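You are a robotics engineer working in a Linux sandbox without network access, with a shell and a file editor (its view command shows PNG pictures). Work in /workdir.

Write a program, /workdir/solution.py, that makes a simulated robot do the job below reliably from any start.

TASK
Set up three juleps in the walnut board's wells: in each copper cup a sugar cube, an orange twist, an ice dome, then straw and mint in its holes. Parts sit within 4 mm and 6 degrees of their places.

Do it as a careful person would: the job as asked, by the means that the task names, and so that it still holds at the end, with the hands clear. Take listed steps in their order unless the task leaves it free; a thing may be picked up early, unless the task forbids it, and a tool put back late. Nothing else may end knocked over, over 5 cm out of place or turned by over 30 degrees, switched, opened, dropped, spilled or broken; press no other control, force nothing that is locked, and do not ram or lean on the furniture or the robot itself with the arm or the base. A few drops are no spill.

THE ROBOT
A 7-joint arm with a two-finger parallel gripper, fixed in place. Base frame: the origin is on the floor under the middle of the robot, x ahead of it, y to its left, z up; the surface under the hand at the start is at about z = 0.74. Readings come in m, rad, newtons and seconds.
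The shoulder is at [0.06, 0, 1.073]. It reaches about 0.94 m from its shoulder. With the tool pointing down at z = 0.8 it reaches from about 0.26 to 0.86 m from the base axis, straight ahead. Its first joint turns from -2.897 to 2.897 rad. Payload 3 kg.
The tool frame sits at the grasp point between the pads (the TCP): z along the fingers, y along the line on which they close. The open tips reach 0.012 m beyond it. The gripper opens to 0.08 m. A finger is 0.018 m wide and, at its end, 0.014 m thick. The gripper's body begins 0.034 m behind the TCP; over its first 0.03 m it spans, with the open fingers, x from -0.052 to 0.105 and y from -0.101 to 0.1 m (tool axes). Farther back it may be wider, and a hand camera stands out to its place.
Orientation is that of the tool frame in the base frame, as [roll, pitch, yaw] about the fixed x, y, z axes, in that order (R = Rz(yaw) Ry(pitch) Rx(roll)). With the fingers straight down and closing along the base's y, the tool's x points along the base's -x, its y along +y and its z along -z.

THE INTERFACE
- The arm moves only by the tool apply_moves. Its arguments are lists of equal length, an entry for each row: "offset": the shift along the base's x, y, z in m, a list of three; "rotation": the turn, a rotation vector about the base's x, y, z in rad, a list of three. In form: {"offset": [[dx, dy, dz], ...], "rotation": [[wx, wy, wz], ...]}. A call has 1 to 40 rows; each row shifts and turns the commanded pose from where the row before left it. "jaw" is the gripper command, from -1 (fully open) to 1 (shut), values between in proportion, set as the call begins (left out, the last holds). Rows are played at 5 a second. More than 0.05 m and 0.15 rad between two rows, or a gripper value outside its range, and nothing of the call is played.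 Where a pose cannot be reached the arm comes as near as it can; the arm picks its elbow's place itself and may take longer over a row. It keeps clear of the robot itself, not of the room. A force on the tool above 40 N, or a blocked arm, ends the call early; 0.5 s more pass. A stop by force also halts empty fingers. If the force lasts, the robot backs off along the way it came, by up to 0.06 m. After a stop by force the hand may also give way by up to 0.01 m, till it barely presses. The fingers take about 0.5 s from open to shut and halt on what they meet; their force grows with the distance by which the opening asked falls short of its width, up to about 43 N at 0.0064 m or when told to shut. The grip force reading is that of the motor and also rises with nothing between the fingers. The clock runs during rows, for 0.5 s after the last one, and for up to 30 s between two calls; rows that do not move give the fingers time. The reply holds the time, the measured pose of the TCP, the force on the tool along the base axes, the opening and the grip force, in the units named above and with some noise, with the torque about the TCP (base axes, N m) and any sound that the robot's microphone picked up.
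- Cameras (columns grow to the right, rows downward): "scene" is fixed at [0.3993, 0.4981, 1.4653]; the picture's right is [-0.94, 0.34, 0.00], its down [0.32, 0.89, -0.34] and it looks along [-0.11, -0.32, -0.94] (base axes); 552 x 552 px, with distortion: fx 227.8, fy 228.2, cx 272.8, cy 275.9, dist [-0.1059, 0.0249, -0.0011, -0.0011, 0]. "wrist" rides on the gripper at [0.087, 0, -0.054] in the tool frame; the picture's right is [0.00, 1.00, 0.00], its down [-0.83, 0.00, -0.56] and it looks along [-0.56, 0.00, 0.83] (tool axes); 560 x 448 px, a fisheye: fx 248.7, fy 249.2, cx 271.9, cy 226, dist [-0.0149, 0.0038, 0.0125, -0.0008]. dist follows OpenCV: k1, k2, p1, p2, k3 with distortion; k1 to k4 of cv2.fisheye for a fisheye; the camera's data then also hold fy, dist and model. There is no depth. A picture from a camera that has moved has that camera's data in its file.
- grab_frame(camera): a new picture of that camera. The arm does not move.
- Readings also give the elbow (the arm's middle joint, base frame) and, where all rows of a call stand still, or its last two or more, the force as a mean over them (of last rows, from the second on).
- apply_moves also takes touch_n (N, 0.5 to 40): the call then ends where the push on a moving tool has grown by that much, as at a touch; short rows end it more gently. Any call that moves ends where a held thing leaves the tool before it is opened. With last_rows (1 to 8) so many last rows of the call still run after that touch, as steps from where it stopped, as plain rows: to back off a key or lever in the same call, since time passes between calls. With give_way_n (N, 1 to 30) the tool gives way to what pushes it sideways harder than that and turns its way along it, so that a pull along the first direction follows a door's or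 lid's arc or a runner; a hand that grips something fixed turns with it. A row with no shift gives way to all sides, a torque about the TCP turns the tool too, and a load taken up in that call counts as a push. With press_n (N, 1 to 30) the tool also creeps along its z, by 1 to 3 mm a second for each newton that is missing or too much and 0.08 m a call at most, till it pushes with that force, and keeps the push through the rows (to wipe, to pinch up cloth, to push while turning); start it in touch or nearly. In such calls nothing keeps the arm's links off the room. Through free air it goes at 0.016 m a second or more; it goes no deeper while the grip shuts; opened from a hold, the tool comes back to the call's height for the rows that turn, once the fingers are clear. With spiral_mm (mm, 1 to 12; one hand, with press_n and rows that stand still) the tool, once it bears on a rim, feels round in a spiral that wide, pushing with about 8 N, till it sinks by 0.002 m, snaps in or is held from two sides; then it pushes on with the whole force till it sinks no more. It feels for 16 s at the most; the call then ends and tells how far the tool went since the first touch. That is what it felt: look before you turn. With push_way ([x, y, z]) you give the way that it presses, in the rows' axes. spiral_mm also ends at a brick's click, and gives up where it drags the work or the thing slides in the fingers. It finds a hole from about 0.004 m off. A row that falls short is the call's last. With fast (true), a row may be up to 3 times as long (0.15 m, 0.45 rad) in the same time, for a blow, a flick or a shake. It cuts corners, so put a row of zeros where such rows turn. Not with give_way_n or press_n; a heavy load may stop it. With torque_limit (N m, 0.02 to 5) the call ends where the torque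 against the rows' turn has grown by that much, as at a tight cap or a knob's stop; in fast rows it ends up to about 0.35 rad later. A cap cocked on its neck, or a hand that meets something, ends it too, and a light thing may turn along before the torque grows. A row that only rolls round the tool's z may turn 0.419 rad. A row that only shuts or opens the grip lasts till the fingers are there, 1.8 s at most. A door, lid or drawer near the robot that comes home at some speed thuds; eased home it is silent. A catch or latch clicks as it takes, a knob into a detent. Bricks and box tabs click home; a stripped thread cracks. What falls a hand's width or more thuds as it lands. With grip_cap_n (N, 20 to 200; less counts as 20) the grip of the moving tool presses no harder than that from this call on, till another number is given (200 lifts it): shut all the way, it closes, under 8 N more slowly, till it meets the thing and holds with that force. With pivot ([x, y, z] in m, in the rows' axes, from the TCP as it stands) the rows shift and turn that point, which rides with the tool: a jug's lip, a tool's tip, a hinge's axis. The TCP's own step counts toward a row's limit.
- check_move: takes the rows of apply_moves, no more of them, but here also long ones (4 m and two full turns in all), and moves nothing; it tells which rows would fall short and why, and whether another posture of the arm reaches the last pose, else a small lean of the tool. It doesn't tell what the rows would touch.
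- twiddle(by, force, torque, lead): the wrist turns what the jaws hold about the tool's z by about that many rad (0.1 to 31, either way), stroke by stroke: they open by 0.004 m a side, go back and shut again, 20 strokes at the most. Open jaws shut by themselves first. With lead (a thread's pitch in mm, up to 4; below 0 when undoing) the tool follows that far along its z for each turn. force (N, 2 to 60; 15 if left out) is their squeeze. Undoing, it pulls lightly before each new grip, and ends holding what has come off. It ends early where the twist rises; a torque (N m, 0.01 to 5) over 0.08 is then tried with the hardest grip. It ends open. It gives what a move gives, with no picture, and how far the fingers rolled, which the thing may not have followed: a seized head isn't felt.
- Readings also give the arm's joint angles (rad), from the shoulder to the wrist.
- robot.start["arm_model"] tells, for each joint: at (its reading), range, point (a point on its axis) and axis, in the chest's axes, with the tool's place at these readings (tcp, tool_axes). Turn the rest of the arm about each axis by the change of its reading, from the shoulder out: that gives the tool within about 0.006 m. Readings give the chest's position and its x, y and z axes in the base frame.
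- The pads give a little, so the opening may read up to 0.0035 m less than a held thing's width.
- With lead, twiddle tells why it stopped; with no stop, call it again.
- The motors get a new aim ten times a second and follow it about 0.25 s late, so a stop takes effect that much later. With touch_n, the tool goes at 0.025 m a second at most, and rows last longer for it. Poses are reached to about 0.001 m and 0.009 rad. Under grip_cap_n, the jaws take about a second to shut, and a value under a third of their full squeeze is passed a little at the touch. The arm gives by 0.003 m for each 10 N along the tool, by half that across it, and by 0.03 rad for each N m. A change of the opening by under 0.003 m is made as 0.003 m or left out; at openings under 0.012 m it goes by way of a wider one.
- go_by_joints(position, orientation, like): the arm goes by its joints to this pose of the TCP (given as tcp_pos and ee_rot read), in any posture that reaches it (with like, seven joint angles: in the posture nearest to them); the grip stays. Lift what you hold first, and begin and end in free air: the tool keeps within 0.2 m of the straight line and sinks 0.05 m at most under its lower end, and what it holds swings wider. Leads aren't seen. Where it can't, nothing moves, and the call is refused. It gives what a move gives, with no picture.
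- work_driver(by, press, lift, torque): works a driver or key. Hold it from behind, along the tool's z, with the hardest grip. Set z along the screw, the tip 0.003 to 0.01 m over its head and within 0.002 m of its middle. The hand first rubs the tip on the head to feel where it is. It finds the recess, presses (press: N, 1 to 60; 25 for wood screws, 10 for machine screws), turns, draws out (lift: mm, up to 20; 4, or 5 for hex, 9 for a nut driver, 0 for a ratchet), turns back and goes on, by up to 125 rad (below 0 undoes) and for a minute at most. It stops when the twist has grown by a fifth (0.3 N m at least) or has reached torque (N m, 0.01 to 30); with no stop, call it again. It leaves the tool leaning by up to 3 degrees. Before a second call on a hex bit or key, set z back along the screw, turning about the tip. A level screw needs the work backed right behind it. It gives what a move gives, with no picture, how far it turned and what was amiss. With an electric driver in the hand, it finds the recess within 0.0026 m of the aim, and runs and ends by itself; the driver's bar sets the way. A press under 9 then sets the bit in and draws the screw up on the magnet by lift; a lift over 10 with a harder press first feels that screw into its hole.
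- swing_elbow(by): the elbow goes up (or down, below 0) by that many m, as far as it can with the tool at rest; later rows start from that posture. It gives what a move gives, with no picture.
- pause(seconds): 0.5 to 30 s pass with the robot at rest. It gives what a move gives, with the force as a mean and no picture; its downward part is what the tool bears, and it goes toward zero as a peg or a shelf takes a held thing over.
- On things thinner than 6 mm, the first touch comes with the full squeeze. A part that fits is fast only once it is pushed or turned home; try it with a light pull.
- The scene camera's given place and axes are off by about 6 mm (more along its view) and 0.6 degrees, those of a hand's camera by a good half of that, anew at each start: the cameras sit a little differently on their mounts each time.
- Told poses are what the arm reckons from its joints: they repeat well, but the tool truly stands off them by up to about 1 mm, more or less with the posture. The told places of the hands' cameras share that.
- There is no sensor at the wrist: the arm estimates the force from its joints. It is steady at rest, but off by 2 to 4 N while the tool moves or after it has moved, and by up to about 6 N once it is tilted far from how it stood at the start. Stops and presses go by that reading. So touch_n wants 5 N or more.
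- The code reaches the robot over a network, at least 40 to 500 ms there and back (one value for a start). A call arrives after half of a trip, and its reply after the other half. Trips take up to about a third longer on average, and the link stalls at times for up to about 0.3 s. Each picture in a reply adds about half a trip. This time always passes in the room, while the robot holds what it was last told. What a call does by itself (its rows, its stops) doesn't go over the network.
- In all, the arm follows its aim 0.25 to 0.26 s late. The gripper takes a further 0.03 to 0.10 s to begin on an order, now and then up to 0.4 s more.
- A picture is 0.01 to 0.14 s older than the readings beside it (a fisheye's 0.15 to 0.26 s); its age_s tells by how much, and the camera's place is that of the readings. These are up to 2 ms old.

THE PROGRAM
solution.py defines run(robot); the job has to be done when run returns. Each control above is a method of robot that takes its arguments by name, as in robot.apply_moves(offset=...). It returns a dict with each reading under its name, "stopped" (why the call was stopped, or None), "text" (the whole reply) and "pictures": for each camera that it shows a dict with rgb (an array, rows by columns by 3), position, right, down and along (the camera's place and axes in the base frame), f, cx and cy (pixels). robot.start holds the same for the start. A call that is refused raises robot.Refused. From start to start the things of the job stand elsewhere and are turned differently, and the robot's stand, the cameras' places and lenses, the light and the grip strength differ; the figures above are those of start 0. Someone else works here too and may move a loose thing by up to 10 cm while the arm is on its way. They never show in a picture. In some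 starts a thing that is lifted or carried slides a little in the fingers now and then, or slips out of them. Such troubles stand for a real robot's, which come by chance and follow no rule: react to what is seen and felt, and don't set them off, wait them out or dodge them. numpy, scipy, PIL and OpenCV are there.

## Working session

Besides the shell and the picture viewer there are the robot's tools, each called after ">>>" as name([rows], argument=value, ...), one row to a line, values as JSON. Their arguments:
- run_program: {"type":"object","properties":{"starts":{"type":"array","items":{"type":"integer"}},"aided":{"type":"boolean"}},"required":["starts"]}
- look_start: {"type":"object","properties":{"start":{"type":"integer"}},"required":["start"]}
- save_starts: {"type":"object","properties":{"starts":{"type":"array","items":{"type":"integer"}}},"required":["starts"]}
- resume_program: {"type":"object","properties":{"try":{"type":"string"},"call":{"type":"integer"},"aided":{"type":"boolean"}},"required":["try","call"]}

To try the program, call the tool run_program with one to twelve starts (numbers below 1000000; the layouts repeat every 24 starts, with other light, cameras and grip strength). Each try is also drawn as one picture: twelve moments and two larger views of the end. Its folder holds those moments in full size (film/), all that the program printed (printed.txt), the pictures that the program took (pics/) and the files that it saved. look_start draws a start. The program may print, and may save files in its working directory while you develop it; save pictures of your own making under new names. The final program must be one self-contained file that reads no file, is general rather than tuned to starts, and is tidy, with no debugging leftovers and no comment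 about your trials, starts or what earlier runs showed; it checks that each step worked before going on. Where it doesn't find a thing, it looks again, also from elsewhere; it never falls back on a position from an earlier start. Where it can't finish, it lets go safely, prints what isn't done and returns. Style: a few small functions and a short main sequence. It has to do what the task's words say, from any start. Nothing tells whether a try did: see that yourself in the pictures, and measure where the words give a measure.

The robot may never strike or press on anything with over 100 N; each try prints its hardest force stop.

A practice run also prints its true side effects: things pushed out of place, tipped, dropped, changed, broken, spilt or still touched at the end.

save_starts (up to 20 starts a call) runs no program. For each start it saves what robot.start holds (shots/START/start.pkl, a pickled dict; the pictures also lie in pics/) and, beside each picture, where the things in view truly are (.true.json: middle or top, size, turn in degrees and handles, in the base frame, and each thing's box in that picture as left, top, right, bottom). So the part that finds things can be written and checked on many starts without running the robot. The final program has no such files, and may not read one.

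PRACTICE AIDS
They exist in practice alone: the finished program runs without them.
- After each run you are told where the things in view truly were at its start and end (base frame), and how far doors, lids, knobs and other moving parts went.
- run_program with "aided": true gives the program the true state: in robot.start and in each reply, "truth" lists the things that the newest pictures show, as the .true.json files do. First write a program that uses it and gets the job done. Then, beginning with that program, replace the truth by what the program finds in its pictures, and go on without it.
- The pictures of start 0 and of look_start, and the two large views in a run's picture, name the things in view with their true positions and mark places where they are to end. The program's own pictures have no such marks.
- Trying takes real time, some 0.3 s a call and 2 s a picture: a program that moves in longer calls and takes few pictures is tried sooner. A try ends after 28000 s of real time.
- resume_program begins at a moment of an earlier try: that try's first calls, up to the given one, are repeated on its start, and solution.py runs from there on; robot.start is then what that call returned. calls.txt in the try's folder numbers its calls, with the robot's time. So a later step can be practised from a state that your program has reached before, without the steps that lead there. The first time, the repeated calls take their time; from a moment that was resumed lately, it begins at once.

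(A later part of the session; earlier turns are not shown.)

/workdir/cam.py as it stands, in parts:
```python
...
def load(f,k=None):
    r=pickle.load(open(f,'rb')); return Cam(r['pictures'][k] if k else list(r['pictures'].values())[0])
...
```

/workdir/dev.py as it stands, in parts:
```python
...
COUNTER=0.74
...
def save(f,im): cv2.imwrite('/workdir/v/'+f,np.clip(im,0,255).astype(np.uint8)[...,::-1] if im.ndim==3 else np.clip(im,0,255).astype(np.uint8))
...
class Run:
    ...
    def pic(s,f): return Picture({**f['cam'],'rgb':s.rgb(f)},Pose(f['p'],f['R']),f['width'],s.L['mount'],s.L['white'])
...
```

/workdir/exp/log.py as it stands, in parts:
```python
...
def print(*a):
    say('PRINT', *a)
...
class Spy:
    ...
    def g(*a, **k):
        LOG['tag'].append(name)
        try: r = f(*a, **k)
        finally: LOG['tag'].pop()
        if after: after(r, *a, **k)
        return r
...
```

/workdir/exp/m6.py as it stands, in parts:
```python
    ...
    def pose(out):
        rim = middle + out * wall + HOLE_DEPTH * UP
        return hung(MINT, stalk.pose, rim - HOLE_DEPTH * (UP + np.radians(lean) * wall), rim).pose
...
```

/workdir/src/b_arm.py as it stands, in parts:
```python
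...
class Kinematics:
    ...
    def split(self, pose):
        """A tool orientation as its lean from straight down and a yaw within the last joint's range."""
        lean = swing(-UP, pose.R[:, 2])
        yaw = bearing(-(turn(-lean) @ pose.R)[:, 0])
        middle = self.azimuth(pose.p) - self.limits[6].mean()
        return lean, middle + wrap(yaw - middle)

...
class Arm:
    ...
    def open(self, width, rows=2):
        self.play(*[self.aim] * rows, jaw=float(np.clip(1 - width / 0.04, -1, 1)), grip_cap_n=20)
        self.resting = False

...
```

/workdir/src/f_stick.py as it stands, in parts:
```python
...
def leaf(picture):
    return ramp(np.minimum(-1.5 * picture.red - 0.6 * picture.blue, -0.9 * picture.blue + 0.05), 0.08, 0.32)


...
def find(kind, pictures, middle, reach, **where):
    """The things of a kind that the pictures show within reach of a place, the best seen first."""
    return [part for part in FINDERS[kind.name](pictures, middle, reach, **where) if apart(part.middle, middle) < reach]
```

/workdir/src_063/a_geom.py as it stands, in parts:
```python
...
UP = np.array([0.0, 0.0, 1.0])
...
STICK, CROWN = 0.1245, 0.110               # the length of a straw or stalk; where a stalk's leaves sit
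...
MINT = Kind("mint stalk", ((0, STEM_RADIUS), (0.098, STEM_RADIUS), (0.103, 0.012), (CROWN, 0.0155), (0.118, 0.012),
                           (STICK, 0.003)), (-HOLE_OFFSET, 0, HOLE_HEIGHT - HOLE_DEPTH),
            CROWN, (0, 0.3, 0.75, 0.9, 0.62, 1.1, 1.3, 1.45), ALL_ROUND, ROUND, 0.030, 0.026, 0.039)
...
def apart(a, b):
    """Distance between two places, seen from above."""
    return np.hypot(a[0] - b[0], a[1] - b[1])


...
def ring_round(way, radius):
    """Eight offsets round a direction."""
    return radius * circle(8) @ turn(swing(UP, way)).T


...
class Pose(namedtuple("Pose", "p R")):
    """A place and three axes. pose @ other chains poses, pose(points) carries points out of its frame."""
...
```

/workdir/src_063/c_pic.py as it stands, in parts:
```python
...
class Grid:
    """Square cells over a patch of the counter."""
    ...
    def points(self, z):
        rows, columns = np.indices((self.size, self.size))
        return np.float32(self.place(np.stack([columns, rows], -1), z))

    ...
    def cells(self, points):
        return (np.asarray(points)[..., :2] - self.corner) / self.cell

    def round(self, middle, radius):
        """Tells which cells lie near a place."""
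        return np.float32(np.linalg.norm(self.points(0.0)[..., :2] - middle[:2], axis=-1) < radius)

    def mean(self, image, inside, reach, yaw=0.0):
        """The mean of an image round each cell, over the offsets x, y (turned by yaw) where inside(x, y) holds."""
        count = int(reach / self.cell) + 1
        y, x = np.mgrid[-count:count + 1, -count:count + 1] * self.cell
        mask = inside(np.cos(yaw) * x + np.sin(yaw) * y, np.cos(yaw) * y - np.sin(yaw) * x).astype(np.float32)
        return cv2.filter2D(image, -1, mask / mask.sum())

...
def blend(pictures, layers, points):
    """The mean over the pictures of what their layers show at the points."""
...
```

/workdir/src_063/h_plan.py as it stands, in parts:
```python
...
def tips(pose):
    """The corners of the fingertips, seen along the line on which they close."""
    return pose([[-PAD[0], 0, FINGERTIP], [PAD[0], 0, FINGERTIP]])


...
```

```bash
cd /workdir && cat > t205.py <<'EOF'
from dev import *
A=[]
for d in sorted(glob.glob('runs/065_*')):
    L=pickle.load(open(d+'/log.pkl','rb')); D=L.get('drops',[]); C=L['calls']
    ns=[int(l.split()[0]) for l in open(d+'/log.txt') if 'DROP' in l]
    for x,n in zip(D,ns):
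        c=C[n-4]; assert C[n-3]['name']=='grab_frame',(C[n-3])
        A.append((*x,int(d.split('start')[1]),(c['tcp_pos'][2]-0.74)*1e3-x[2]))
A=np.array(A); np.save('/tmp/A.npy',A)
off=np.abs((A[:,6]+30)%60-30)
lev=off<=4
roll=(np.abs(A[:,7]-A[:,6])>20)|(np.hypot(A[:,8],A[:,9])>5)
H=A[:,-1]
for lo in np.arange(87,94,0.3):
    s=lev&(H>=lo)&(H<lo+0.3)
    if s.any(): print('%.1f'%lo,' '.join('%s %2d/%2d'%(n,(roll&s&(A[:,1]==m)).sum(),(s&(A[:,1]==m)).sum()) for m,n in enumerate(['side','deep','ends'])),'drift',np.percentile(np.hypot(A[s,8],A[s,9]),[50,75,90]).round(1))
for m in range(3): print(m,'held off level',np.percentile(off[A[:,1]==m],[50,75,90,95,99]),(off[A[:,1]==m]>4).sum())
for o in range(5): s=(off==o); print(o,roll[s].sum(),s.sum())
EOF
python3 t205.py; python3 - <<'EOF'
import pickle,numpy as np
r=pickle.load(open('/tmp/tw.pkl','rb')); A=np.array([x[1:] for x in r])
print(np.unique(A[:,2].round(),return_counts=True), A[A[:,10]>5,2])
EOF
grep -h -B3 -A3 "no drop" runs/065_start34/log.txt | head -30 | cut -c1-250
```

```text
87.3 side  0/ 0 deep  0/ 3 ends  0/ 0 drift [0.5 0.8 0.9]
87.6 side  0/ 0 deep  0/ 1 ends  0/ 0 drift [0.5 0.5 0.5]
87.9 side  0/ 3 deep  0/ 1 ends  0/ 2 drift [0.4 0.4 0.9]
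88.2 side  1/ 9 deep  0/ 0 ends  0/ 6 drift [0.4 0.6 1.1]
88.5 side  0/18 deep  0/ 0 ends  0/11 drift [0.3 0.5 1. ]
88.8 side  1/36 deep  0/ 0 ends  0/23 drift [0.4 0.5 1.1]
89.1 side  0/18 deep  0/ 0 ends  0/26 drift [0.4 0.7 1.1]
89.4 side  0/20 deep  0/ 2 ends  1/21 drift [0.4 0.6 1.3]
89.7 side  1/10 deep  1/ 3 ends  0/ 6 drift [0.5 0.6 4.1]
90.0 side  0/ 8 deep  1/13 ends  0/ 6 drift [0.5 0.8 1.5]
90.3 side  3/ 4 deep  5/22 ends  0/ 1 drift [ 0.5 12.3 31.3]
90.6 side  0/ 0 deep  4/25 ends  0/ 2 drift [ 0.5  1.1 15.6]
90.9 side  0/ 2 deep  2/34 ends  0/ 0 drift [0.5 0.7 1.8]
91.2 side  0/ 0 deep  1/15 ends  0/ 0 drift [0.5 1.2 2.6]
91.5 side  0/ 0 deep  5/12 ends  0/ 0 drift [ 0.8 28.6 35. ]
0 held off level [ 0.    0.    1.    5.1  22.98] 7
1 held off level [ 0.    0.    1.    4.3  16.63] 7
2 held off level [0. 0. 0. 1. 1.] 1
0 16 308
1 6 47
2 1 5
3 2 2
4 1 1
(array([850., 851., 852., 853., 854., 855., 856.]), array([ 8, 19, 30, 14, 21, 30,  5])) [855. 855. 855. 855. 850. 855. 854. 854. 852.]
  14   25.3 DROP [ 3.   1.  13.6 15.  12.8  0.   0.   0.  -0.2  0.1  1.  18.   2.  -0.6  2.  -0.3]
  21   33.5 DROP [  1.    1.   13.5  14.7  11.9   0.    4.   60.   -1.7 -41.7   1.   49.6   3.    5.6   2.   -0. ]
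  28   42.3 DROP [ 0.   1.  13.  14.9 11.7 60.  60.  60.  -0.8 -1.5 -4.  19.8  5.   5.6  2.   0.7]
  35   50.7 no drop 0 {'name': 'orange twist', 'centre': [0.369, 0.443, 0.843], 'size': [0.024, 0.016, 0.014], 'yaw': -63.0, 'tilt': 4, 'foot_top_z': [0.835, 0.851]} {'name': 'orange twist', 'centre': [0.387, 0.438, 0.843], 'size': [0.024, 0.016, 0.0
  42   60.7 no drop 2 {'name': 'orange twist', 'centre': [0.372, 0.443, 0.843], 'size': [0.024, 0.016, 0.014], 'yaw': -59.0, 'tilt': 5, 'foot_top_z': [0.835, 0.851]} {'name': 'orange twist', 'centre': [0.391, 0.439, 0.843], 'size': [0.024, 0.016, 0.0
  49   70.5 no drop 0 {'name': 'orange twist', 'centre': [0.365, 0.448, 0.843], 'size': [0.024, 0.016, 0.014], 'yaw': -51.0, 'tilt': 6, 'foot_top_z': [0.835, 0.852]} {'name': 'orange twist', 'centre': [0.367, 0.448, 0.843], 'size': [0.024, 0.016, 0.0
  56   80.6 no drop 0 {'name': 'orange twist', 'centre': [0.367, 0.446, 0.843], 'size': [0.024, 0.016, 0.014], 'yaw': -49.0, 'tilt': 6, 'foot_top_z': [0.834, 0.851]} {'name': 'orange twist', 'centre': [0.385, 0.445, 0.843], 'size': [0.024, 0.016, 0.0
  63   90.2 no drop 2 {'name': 'orange twist', 'centre': [0.366, 0.448, 0.842], 'size': [0.024, 0.016, 0.014], 'yaw': -57.0, 'tilt': 5, 'foot_top_z': [0.834, 0.851]} {'name': 'orange twist', 'centre': [0.369, 0.447, 0.843], 'size': [0.024, 0.016, 0.0
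  70  100.0 no drop 0 {'name': 'orange twist', 'centre': [0.366, 0.45, 0.843], 'size': [0.024, 0.016, 0.014], 'yaw': -55.0, 'tilt': 5, 'foot_top_z': [0.835, 0.852]} {'name': 'orange twist', 'centre': [0.369, 0.449, 0.843], 'size': [0.024, 0.016, 0.01
  77  109.9 no drop 2 {'name': 'orange twist', 'centre': [0.372, 0.444, 0.843], 'size': [0.024, 0.016, 0.014], 'yaw': -57.0, 'tilt': 5, 'foot_top_z': [0.834, 0.851]} {'name': 'orange twist', 'centre': [0.39, 0.44, 0.843], 'size': [0.024, 0.016, 0.014
  84  120.6 no drop 1 {'name': 'orange twist', 'centre': [0.373, 0.441, 0.843], 'size': [0.024, 0.016, 0.014], 'yaw': -52.0, 'tilt': 5, 'foot_top_z': [0.835, 0.852]} {'name': 'orange twist', 'centre': [0.396, 0.439, 0.843], 'size': [0.024, 0.016, 0.0
  91  130.2 no drop 2 {'name': 'orange twist', 'centre': [0.365, 0.446, 0.843], 'size': [0.024, 0.016, 0.014], 'yaw': -63.0, 'tilt': 6, 'foot_top_z': [0.834, 0.851]} {'name': 'orange twist', 'centre': [0.37, 0.444, 0.844], 'size': [0.024, 0.016, 0.01
  98  140.8 no drop 2 {'name': 'orange twist', 'centre': [0.374, 0.446, 0.844], 'size': [0.024, 0.016, 0.014], 'yaw': -50.0, 'tilt': 6, 'foot_top_z': [0.835, 0.852]} {'name': 'orange twist', 'centre': [0.377, 0.445, 0.844], 'size': [0.024, 0.016, 0.0
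 105  151.2 no drop 0 {'name': 'orange twist', 'centre': [0.369, 0.447, 0.843], 'size': [0.024, 0.016, 0.014], 'yaw': -63.0, 'tilt': 6, 'foot_top_z': [0.835, 0.851]} {'name': 'orange twist', 'centre': [0.391, 0.44, 0.843], 'size': [0.024, 0.016, 0.01
 112  161.4 no drop 0 {'name': 'orange twist', 'centre': [0.366, 0.438, 0.843], 'size': [0.024, 0.016, 0.014], 'yaw': -54.0, 'tilt': 6, 'foot_top_z': [0.835, 0.852]} {'name': 'orange twist', 'centre': [0.369, 0.437, 0.843], 'size': [0.024, 0.016, 0.0
 119  171.3 no drop 2 {'name': 'orange twist', 'centre': [0.369, 0.444, 0.843], 'size': [0.024, 0.016, 0.014], 'yaw': -53.0, 'tilt': 6, 'foot_top_z': [0.835, 0.852]} {'name': 'orange twist', 'centre': [0.374, 0.444, 0.843], 'size': [0.024, 0.016, 0.0
 126  180.7 no drop 0 {'name': 'orange twist', 'centre': [0.364, 0.451, 0.843], 'size': [0.024, 0.016, 0.014], 'yaw': -39.0, 'tilt': 6, 'foot_top_z': [0.835, 0.852]} {'name': 'orange twist', 'centre': [0.365, 0.451, 0.843], 'size': [0.024, 0.016, 0.0
 133  191.4 no drop 1 {'name': 'orange twist', 'centre': [0.368, 0.441, 0.843], 'size': [0.024, 0.016, 0.014], 'yaw': -64.0, 'tilt': 6, 'foot_top_z': [0.834, 0.851]} {'name': 'orange twist', 'centre': [0.37, 0.44, 0.843], 'size': [0.024, 0.016, 0.014
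 140  200.9 no drop 0 {'name': 'orange twist', 'centre': [0.358, 0.447, 0.843], 'size': [0.024, 0.016, 0.014], 'yaw': -39.0, 'tilt': 5, 'foot_top_z': [0.835, 0.852]} {'name': 'orange twist', 'centre': [0.375, 0.449, 0.843], 'size': [0.024, 0.016, 0.0
 147  210.3 no drop 2 {'name': 'orange twist', 'centre': [0.369, 0.443, 0.843], 'size': [0.024, 0.016, 0.014], 'yaw': -62.0, 'tilt': 5, 'foot_top_z': [0.835, 0.851]} {'name': 'orange twist', 'centre': [0.371, 0.443, 0.843], 'size': [0.024, 0.016, 0.0
 154  220.2 no drop 0 {'name': 'orange twist', 'centre': [0.367, 0.446, 0.843], 'size': [0.024, 0.016, 0.014], 'yaw': -62.0, 'tilt': 5, 'foot_top_z': [0.834, 0.851]} {'name': 'orange twist', 'centre': [0.389, 0.44, 0.843], 'size': [0.024, 0.016, 0.01
 161  230.4 no drop 1 {'name': 'orange twist', 'centre': [0.365, 0.444, 0.842], 'size': [0.024, 0.016, 0.014], 'yaw': -50.0, 'tilt': 5, 'foot_top_z': [0.834, 0.85]} {'name': 'orange twist', 'centre': [0.366, 0.444, 0.842], 'size': [0.024, 0.016, 0.01
 168  240.1 no drop 2 {'name': 'orange twist', 'centre': [0.369, 0.44, 0.842], 'size': [0.024, 0.016, 0.014], 'yaw': -62.0, 'tilt': 5, 'foot_top_z': [0.834, 0.851]} {'name': 'orange twist', 'centre': [0.387, 0.435, 0.842], 'size': [0.024, 0.016, 0.01
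 175  250.8 no drop 2 {'name': 'orange twist', 'centre': [0.367, 0.445, 0.843], 'size': [0.024, 0.016, 0.014], 'yaw': -50.0, 'tilt': 5, 'foot_top_z': [0.834, 0.851]} {'name': 'orange twist', 'centre': [0.369, 0.445, 0.843], 'size': [0.024, 0.016, 0.0
 182  261.0 no drop 0 {'name': 'orange twist', 'centre': [0.371, 0.444, 0.843], 'size': [0.024, 0.016, 0.014], 'yaw': -61.0, 'tilt': 5, 'foot_top_z': [0.835, 0.851]} {'name': 'orange twist', 'centre': [0.372, 0.443, 0.843], 'size': [0.024, 0.016, 0.0
 189  271.4 no drop 2 {'name': 'orange twist', 'centre': [0.366, 0.449, 0.844], 'size': [0.024, 0.016, 0.014], 'yaw': -44.0, 'tilt': 6, 'foot_top_z': [0.835, 0.852]} {'name': 'orange twist', 'centre': [0.384, 0.449, 0.844], 'size': [0.024, 0.016, 0.0
 196  282.3 no drop 0 {'name': 'orange twist', 'centre': [0.372, 0.446, 0.844], 'size': [0.024, 0.016, 0.014], 'yaw': -63.0, 'tilt': 5, 'foot_top_z': [0.836, 0.852]} {'name': 'orange twist', 'centre': [0.393, 0.439, 0.844], 'size': [0.024, 0.016, 0.0
 203  292.5 no drop 0 {'name': 'orange twist', 'centre': [0.361, 0.446, 0.843], 'size': [0.024, 0.016, 0.014], 'yaw': -59.0, 'tilt': 6, 'foot_top_z': [0.835, 0.852]} {'name': 'orange twist', 'centre': [0.382, 0.441, 0.843], 'size': [0.024, 0.016, 0.0
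 210  302.7 no drop 2 {'name': 'orange twist', 'centre': [0.371, 0.442, 0.844], 'size': [0.024, 0.016, 0.014], 'yaw': -66.0, 'tilt': 5, 'foot_top_z': [0.835, 0.852]} {'name': 'orange twist', 'centre': [0.389, 0.435, 0.844], 'size': [0.024, 0.016, 0.0
 217  312.9 no drop 2 {'name': 'orange twist', 'centre': [0.369, 0.451, 0.844], 'size': [0.024, 0.016, 0.014], 'yaw': -52.0, 'tilt': 5, 'foot_top_z': [0.836, 0.853]} {'name': 'orange twist', 'centre': [0.373, 0.45, 0.844], 'size': [0.024, 0.016, 0.01
```

```bash
cd /workdir && cat > t206.py <<'EOF'
from dev import *
rows=[]
for d in sorted(glob.glob('runs/05[59]_start*')+glob.glob('runs/06[34]_start*')):
    try: r=Run(d[5:])
    except Exception: continue
    E=[e for e in r.L['events'] if e[0]=='see']
    for i,f in enumerate(r.F[:-1]):
        if f['load']=='orange twist' and f['tag']=='drop_in' and r.F[i+1]['load'] is None:
            after=[e for e in E if e[1]>i][:1]
            if not after or after[0][1]-i>5: continue
            e=after[0]; fl=Pose(*e[3])
            def near(name,T):
                T=[t for t in T if name in t['name'] and apart(np.array(t['centre']),fl.p)<0.03]; return T[0] if T else None
            tw=near('twist',f['truth']); tw2=near('twist',e[5])
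            if not(tw and tw2): continue
            tool=Pose(f['p'],f['R']); est=(tool@Pose(*f['held'])).p[2]-0.756
            rows.append((int(d[5:8]),int(d.split('start')[1]),np.arccos(-f['R'][2,2]),(tips(tool)[:,2].min()-0.847)*1e3,est*1e3,tw['centre'][2]*1e3-763,tw['tilt'],f['width']*1e3,tw2['tilt'],tw2['centre'][2]*1e3))
A=np.array(rows); print('run start tilt tipclear estH trueH tilt w after')
for t in (0,0.2,0.3):
    s=np.abs(A[:,2]-t)<0.04; print(t,s.sum(),'rolled',(A[s,8]>5).sum()); 
    if s.any(): print(np.percentile(A[s,3:8],[5,25,50,75,95],axis=0).round(1))
print(A[A[:,8]>5].round(2))
for h in range(86,95): s=np.round(A[:,5])==h; print(h,(A[s,8]>5).sum(),s.sum())
EOF
python3 t206.py
```

```text
run start tilt tipclear estH trueH tilt w after
0 130 rolled 10
[[ 0.9 87.6 88.   0.  14. ]
 [ 1.3 88.5 89.   0.  14.3]
 [ 1.6 89.3 89.   0.  14.4]
 [ 1.9 91.2 91.   1.  14.6]
 [ 2.2 91.8 92.   1.5 14.8]]
0.2 0 rolled 0
0.3 3 rolled 0
[[ 1.4 89.4 90.   0.  14.5]
 [ 1.4 89.6 90.   0.  14.6]
 [ 1.5 89.8 90.   0.  14.6]
 [ 1.7 90.4 90.5  0.  14.6]
 [ 2.  90.8 90.9  0.  14.7]]
[[ 55.   107.     0.     1.78  91.4   92.     4.    14.4   60.   763.  ]
 [ 55.   119.     0.01   1.64  91.    92.    11.    14.4   43.   764.  ]
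 [ 55.    73.     0.     1.78  91.8   92.     0.    14.7   60.   763.  ]
 [ 59.   144.     0.     2.18  91.6   92.     1.    14.9   60.   763.  ]
 [ 59.   145.     0.01   1.1   86.8   87.     1.    14.5   60.   763.  ]
 [ 59.   148.     0.01   1.32  91.5   92.     1.    14.8   60.   763.  ]
 [ 59.   150.     0.01   2.04  91.69  91.     0.    14.6   60.   763.  ]
 [ 59.   154.     0.01   1.87  91.4   91.     0.    15.    73.   764.  ]
 [ 63.   157.     0.     2.38  89.    89.     1.    14.4   60.   763.  ]
 [ 64.   191.     0.01   1.16  88.5   89.     0.    14.3   60.   763.  ]]
86 0 0
87 1 5
88 0 21
89 2 40
90 0 21
91 2 19
92 5 25
93 0 2
94 0 0
```

```bash
cd /workdir && python3 - <<'EOF'
import numpy as np,pickle,glob
A=np.load('/tmp/A.npy'); off=np.abs((A[:,6]+30)%60-30)
s=A[:,1]==0
for lo in np.arange(13.5,17,0.4):
    t=s&(A[:,2]>=lo)&(A[:,2]<lo+0.4); print('%.1f'%lo,t.sum(),(off[t]>0).sum(),(off[t]>4).sum())
for d in sorted(glob.glob('runs/065_*')):
    if d.endswith('34'): continue
    L=pickle.load(open(d+'/log.pkl','rb')); C=L['calls']
    for l in open(d+'/log.txt'):
        if 'lost' in l or 'no drop' in l:
            n=int(l.split()[0]); print(d[5:],l[:24].strip(),'grip z',round(C[n-5]['tcp_pos'][2]*1e3-740,1),'w',C[n-5]['grip_width'],C[n-4]['grip_width'])
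EOF
sed -i 's/05\[59\]_start/none/' t206.py; cat >> t206.py <<'EOF'
print(np.sort(A[:,4]).round(1))
EOF
python3 t206.py | tail -5
```

```text
13.5 6 2 0
13.9 11 3 1
14.3 16 5 1
14.7 23 6 2
15.1 29 6 2
15.5 29 5 1
15.9 15 3 0
16.3 4 1 0
16.7 1 0 0
065_start106 250  335.6 lost grip z 14.6 w 0.0143 0.0143
065_start106 257  352.5 no drop 1 No grip z 18.8 w 0.0143 0.0143
065_start106 278  383.9 no drop 1 {' grip z 26.7 w 0.0106 0.0106
065_start106 299  412.1 no drop 0 {' grip z 26.8 w 0.0106 0.0106
065_start106 306  419.8 no drop 1 {' grip z 26.8 w 0.0109 0.0109
065_start106 313  426.8 lost grip z 26.8 w 0.0112 0.0112
065_start106 320  443.2 lost grip z 17.5 w 0.0145 0.0144
065_start121 91  116.9 lost grip z 14.6 w 0.023 0.023
065_start121 98  132.0 lost grip z 17.2 w 0.0147 0.0146
065_start121 106  147.7 lost grip z 20.2 w 0.0144 0.0144
065_start144 77  115.0 no drop 0 {' grip z 14.7 w 0.0146 0.0105
065_start144 246  339.8 lost grip z 14.4 w 0.0146 0.0146
065_start144 253  354.9 no drop 0 No grip z 18.8 w 0.0146 0.0146
065_start144 393  551.2 lost grip z 15.5 w 0.0232 0.0232
065_start144 400  566.6 no drop 1 No grip z 20.4 w 0.0146 0.0146
065_start145 150  238.8 lost grip z 13.9 w 0.0145 0.0145
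065_start145 157  255.4 lost grip z 19.7 w 0.0145 0.0142
065_start145 164  271.7 no drop 0 No grip z 20.9 w 0.0145 0.0145
065_start145 171  280.8 no drop 1 {' grip z 27.0 w 0.0112 0.0142
065_start145 178  289.9 no drop 0 {' grip z 26.7 w 0.0116 0.0116
065_start145 192  311.0 no drop 2 {' grip z 26.6 w 0.0211 0.0211
065_start145 199  322.2 no drop 1 {' grip z 25.7 w 0.0106 0.0106
065_start145 206  330.6 lost grip z 22.8 w 0.0116 0.0106
065_start154 298  411.9 lost grip z 14.2 w 0.0145 0.0106
065_start154 305  429.3 no drop 0 No grip z 19.1 w 0.0147 0.0145
065_start154 355  492.0 lost grip z 26.6 w 0.0213 0.0213
065_start154 362  509.1 lost grip z 19.5 w 0.0147 0.0147
065_start24 56   90.9 no drop 0 {' grip z 16.0 w 0.0143 0.0113
065_start24 63  101.1 lost grip z 14.5 w 0.0145 0.0145
065_start24 70  117.0 lost grip z 17.7 w 0.0147 0.0147
065_start24 77  132.8 lost grip z 20.3 w 0.0145 0.0134
065_start25 56  110.9 lost grip z 13.7 w 0.0147 0.0147
065_start25 63  129.2 lost grip z 18.2 w 0.0147 0.0147
065_start25 70  148.1 lost grip z 18.0 w 0.0147 0.0147
065_start48 64   90.9 no drop 2 {' grip z 16.5 w 0.0232 0.0212
065_start48 221  304.1 lost grip z 14.6 w 0.0232 0.0232
065_start48 228  318.2 lost grip z 18.9 w 0.0112 0.0112
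065_start48 235  333.9 lost grip z 20.0 w 0.014 0.014
065_start72 342  596.4 lost grip z 104.8 w 0.0231 0.0231
92 0 0
93 0 0
94 0 0
[87.  87.4 87.5 87.6 87.8 87.9 87.9 88.1 88.1 88.1 88.2 88.2 88.3 88.3 88.4 88.4 88.4 88.5 88.5 88.5 88.5 88.5 88.5 88.5 88.6 88.6 88.6 88.6 88.7 88.7 88.8 88.8 88.9
 88.9 88.9 89.  89.  89.  89.2 89.2 89.3 89.3 89.3 89.3 89.3 89.4 89.4 89.4 89.4 89.4 89.4 89.4 89.6 89.6 89.7 89.8 89.8 89.8 90.  90.2 90.2 90.3]
```

```bash
cd /workdir && cat > t207.py <<'EOF'
from dev import *
r=Run('064_start170')
groups={}
for f in r.F:
    if 1594<=f['call']<=1760: print(f['call'],f['tag'],end='; ')
print()
P=[r.pic(f) for f in r.F if 1594<=f['call']<=1600]
T=[t for t in [f for f in r.F if f['call']>=1594][0]['truth'] if 'mint' in t['name']]; print(T)
for p in find(MINT,P,np.array([0.58,0.17,0.75]),0.06): print(p.foot*1e3,p.pose(CROWN*UP)*1e3,p.way,p.quality); q=p
line=q.pose(np.outer(np.arange(-0.02,0.14,0.005),UP))
for name,L in dict(red=[p.red for p in P],blue=[p.blue for p in P],light=[p.light for p in P],leaf=[leaf(p) for p in P]).items():
    print(name,blend(P,L,line[:,None]+ring_round(q.way,0.007)).mean(1).round(2))
m=r.L['counter_map']; g=Grid(r.L['middle'],0.8,0.002)
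c=g.cells(np.array([0.58,0.17,0.74])).astype(int)
S=[r.pic(f) for f in r.F if f['tag']=='survey'][-31:]
pts=g.points(COUNTER)[c[1]-100:c[1]+100,c[0]-100:c[0]+100]
rgb=np.dstack([blend(S,[np.float32(p.rgb[...,k]) for p in S],pts) for k in range(3)])
sub=m[c[1]-100:c[1]+100,c[0]-100:c[0]+100]; fx=r.L['fixed'][c[1]-100:c[1]+100,c[0]-100:c[0]+100]
save('a.png',cv2.resize(np.hstack([rgb,np.dstack([sub*200,sub*200,np.clip((fx-0.74)*3000,0,255)])]).astype(np.uint8),None,fx=2.5,fy=2.5))
EOF
python3 t207.py; sed -n 1,60p src/c_pic.py
```

```text
1596 fetch/look_closely; 1598 fetch/look_closely; 1600 fetch/look_closely; 1603 fetch; 1609 lay_out/fetch/look_closely; 1611 lay_out/fetch/look_closely; 1613 lay_out/fetch/look_closely; 1616 lay_out/fetch; 1622 lay_out/fetch/look_closely; 1624 lay_out/fetch/look_closely; 1626 lay_out/fetch/look_closely; 1632 lay_out/fetch; 1638 lay_out/fetch/look_closely; 1640 lay_out/fetch/look_closely; 1642 lay_out/fetch/look_closely; 1645 lay_out/fetch/look_closely/look_about; 1647 lay_out/fetch/look_closely/look_about; 1649 lay_out/fetch/look_closely/look_about; 1652 lay_out/fetch/look_closely; 1654 lay_out/fetch/look_closely; 1656 lay_out/fetch/look_closely; 1659 lay_out/fetch/look_closely/look_about; 1661 lay_out/fetch/look_closely/look_about; 1663 lay_out/fetch/look_closely/look_about; 1666 lay_out/fetch/look_closely; 1668 lay_out/fetch/look_closely; 1670 lay_out/fetch/look_closely; 1673 lay_out/fetch/look_closely/look_about; 1675 lay_out/fetch/look_closely/look_about; 1677 lay_out/fetch/look_closely/look_about; 1680 lay_out/fetch/look_closely; 1682 lay_out/fetch/look_closely; 1684 lay_out/fetch/look_closely; 1687 lay_out/fetch/look_closely/look_about; 1689 lay_out/fetch/look_closely/look_about; 1691 lay_out/fetch/look_closely/look_about; 1694 lay_out/fetch/look_closely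; 1696 lay_out/fetch/look_closely; 1698 lay_out/fetch/look_closely; 1703 lay_out/fetch/look_closely/look_about; 1705 lay_out/fetch/look_closely/look_about; 1707 lay_out/fetch/look_closely/look_about; 1710 lay_out/fetch/look_closely; 1712 lay_out/fetch/look_closely; 1714 lay_out/fetch/look_closely; 1717 lay_out/fetch/look_closely/look_about; 1719 lay_out/fetch/look_closely/look_about; 1721 lay_out/fetch/look_closely/look_about; 1724 lay_out/fetch/look_closely; 1726 lay_out/fetch/look_closely; 1728 lay_out/fetch/look_closely; 1731 lay_out/fetch/look_closely/look_about; 1733 lay_out/fetch/look_closely/look_about; 1735 lay_out/fetch/look_closely/look_about; 1738 lay_out/fetch/look_closely; 1740 lay_out/fetch/look_closely; 1742 lay_out/fetch/look_closely; 1745 lay_out/fetch/look_closely/look_about; 1747 lay_out/fetch/look_closely/look_about; 1749 lay_out/fetch/look_closely/look_about; 1752 lay_out/fetch/look_closely; 1754 lay_out/fetch/look_closely; 1756 lay_out/fetch/look_closely; 1759 lay_out/fetch/look_closely/look_about; 
[{'name': 'mint stalk', 'centre': [0.577, 0.171, 0.755], 'size': [0.033, 0.031, 0.124], 'yaw': -90.0, 'tilt': 89, 'foot_top_z': [0.738, 0.772]}, {'name': 'mint stalk', 'centre': [0.332, 0.426, 0.881], 'size': [0.033, 0.031, 0.124], 'yaw': -1.0, 'tilt': 4, 'foot_top_z': [0.818, 0.944]}]
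[533.6  171.54 755.  ] [643.59 172.13 753.76] [ 1.    0.01 -0.01] 0.999999999980886
red [ 0.01 -0.22 -0.38 -0.32 -0.31 -0.11 -0.03 -0.03 -0.04 -0.04 -0.03 -0.04 -0.04 -0.04 -0.05 -0.05 -0.05 -0.07 -0.07 -0.08 -0.09 -0.1  -0.14 -0.21 -0.16 -0.18 -0.17 -0.17
 -0.17 -0.17 -0.15 -0.13]
blue [-0.03 -0.42 -0.66 -0.59 -0.51 -0.23 -0.09 -0.1  -0.09 -0.09 -0.09 -0.09 -0.09 -0.09 -0.09 -0.09 -0.09 -0.07 -0.06 -0.06 -0.05 -0.06 -0.11 -0.29 -0.48 -0.7  -0.66 -0.52
 -0.61 -0.68 -0.53 -0.17]
light [-0.05 -0.93 -1.13 -0.96 -1.15 -0.81 -0.38 -0.26 -0.23 -0.21 -0.22 -0.23 -0.26 -0.3  -0.33 -0.36 -0.39 -0.32 -0.34 -0.34 -0.34 -0.45 -0.59 -0.72 -0.41 -0.45 -0.47 -0.57
 -0.37 -0.33 -0.29 -0.25]
leaf [0.   0.9  1.   1.   0.96 0.46 0.16 0.17 0.18 0.18 0.17 0.17 0.18 0.19 0.19 0.2  0.21 0.19 0.19 0.17 0.18 0.2  0.31 0.67 0.93 1.   1.   1.   0.99 1.   0.89 0.47]


# ------------------------------------------------------------------ pictures

def told_axes(data):
    """A camera's right, down and along, as rows."""
    return Rotation.from_matrix([data["right"], data["down"], data["along"]]).as_matrix()


class Picture:
    """A picture of the hand camera, with the mapping between its pixels and the room."""

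    def __init__(self, data, tool, width, mount, white):
        self.rgb, white = np.asarray(data["rgb"], np.uint8), np.float32(white)
        tones = np.log(cv2.GaussianBlur(np.float32(self.rgb), (0, 0), 0.6) / white + 0.04)
        self.layers = np.float16([(self.rgb / white).mean(2), tones.mean(2),
                                  tones[..., 0] - tones[..., 1], tones[..., 2] - tones[..., 1]])
        self.tool, self.width = tool, width
        self.told_place, self.told_axes = np.array(data["position"], float), told_axes(data)
        self.K = np.array([[data["f"], 0, data["cx"]], [0, data["fy"], data["cy"]], [0, 0, 1.0]])
        self.dist = np.array(data["dist"], float)
        self.remount(mount)
        self.free = self.free_pixels()

    gray = property(lambda self: np.float32(self.layers[0]))
    light = property(lambda self: np.float32(self.layers[1]))
    red = property(lambda self: np.float32(self.layers[2]))
    blue = property(lambda self: np.float32(self.layers[3]))

    def remount(self, mount):
        """Applies the camera's measured offset from its told place: a turn and a shift in its own axes."""
        self.axes = turn(mount[:3]) @ self.told_axes
        self.place = self.told_place + mount[3:] @ self.told_axes

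    def pixels(self, points):
        v = (np.asarray(points, np.float32) - np.float32(self.place)) @ np.float32(self.axes.T)
        r = np.hypot(v[..., 0], v[..., 1]) + 1e-9
        a = np.arctan2(r, v[..., 2])
        a2, k = a * a, np.float32(self.dist)
        scale = a * (1 + a2 * (k[0] + a2 * (k[1] + a2 * (k[2] + a2 * k[3])))) / r
        scale = np.where(a < 1.4, scale, 10 / r)
        return v[..., :2] * scale[..., None] * np.float32(self.K.diagonal()[:2]) + np.float32(self.K[:2, 2])

    def own_rays(self, pixels):
        flat = cv2.fisheye.undistortPoints(np.array(pixels, float).reshape(-1, 1, 2), self.K, self.dist)
        return unit(np.c_[flat.reshape(-1, 2), np.ones(len(flat))]).reshape(np.shape(pixels)[:-1] + (3,))

    def rays(self, pixels):
        return self.own_rays(pixels) @ self.axes

    def on_level(self, pixels, z):
        rays = self.rays(pixels)
        return self.place + rays * (z - self.place[2]) / np.minimum(rays[..., 2:], -1e-3)

    def cover(self, mask, points):
        """Clears the pixels behind a convex body."""
        outline = cv2.convexHull(np.round(self.pixels(np.asarray(points))).astype(np.int32))
        cv2.fillConvexPoly(mask, outline, 0)

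    def free_pixels(self):
```

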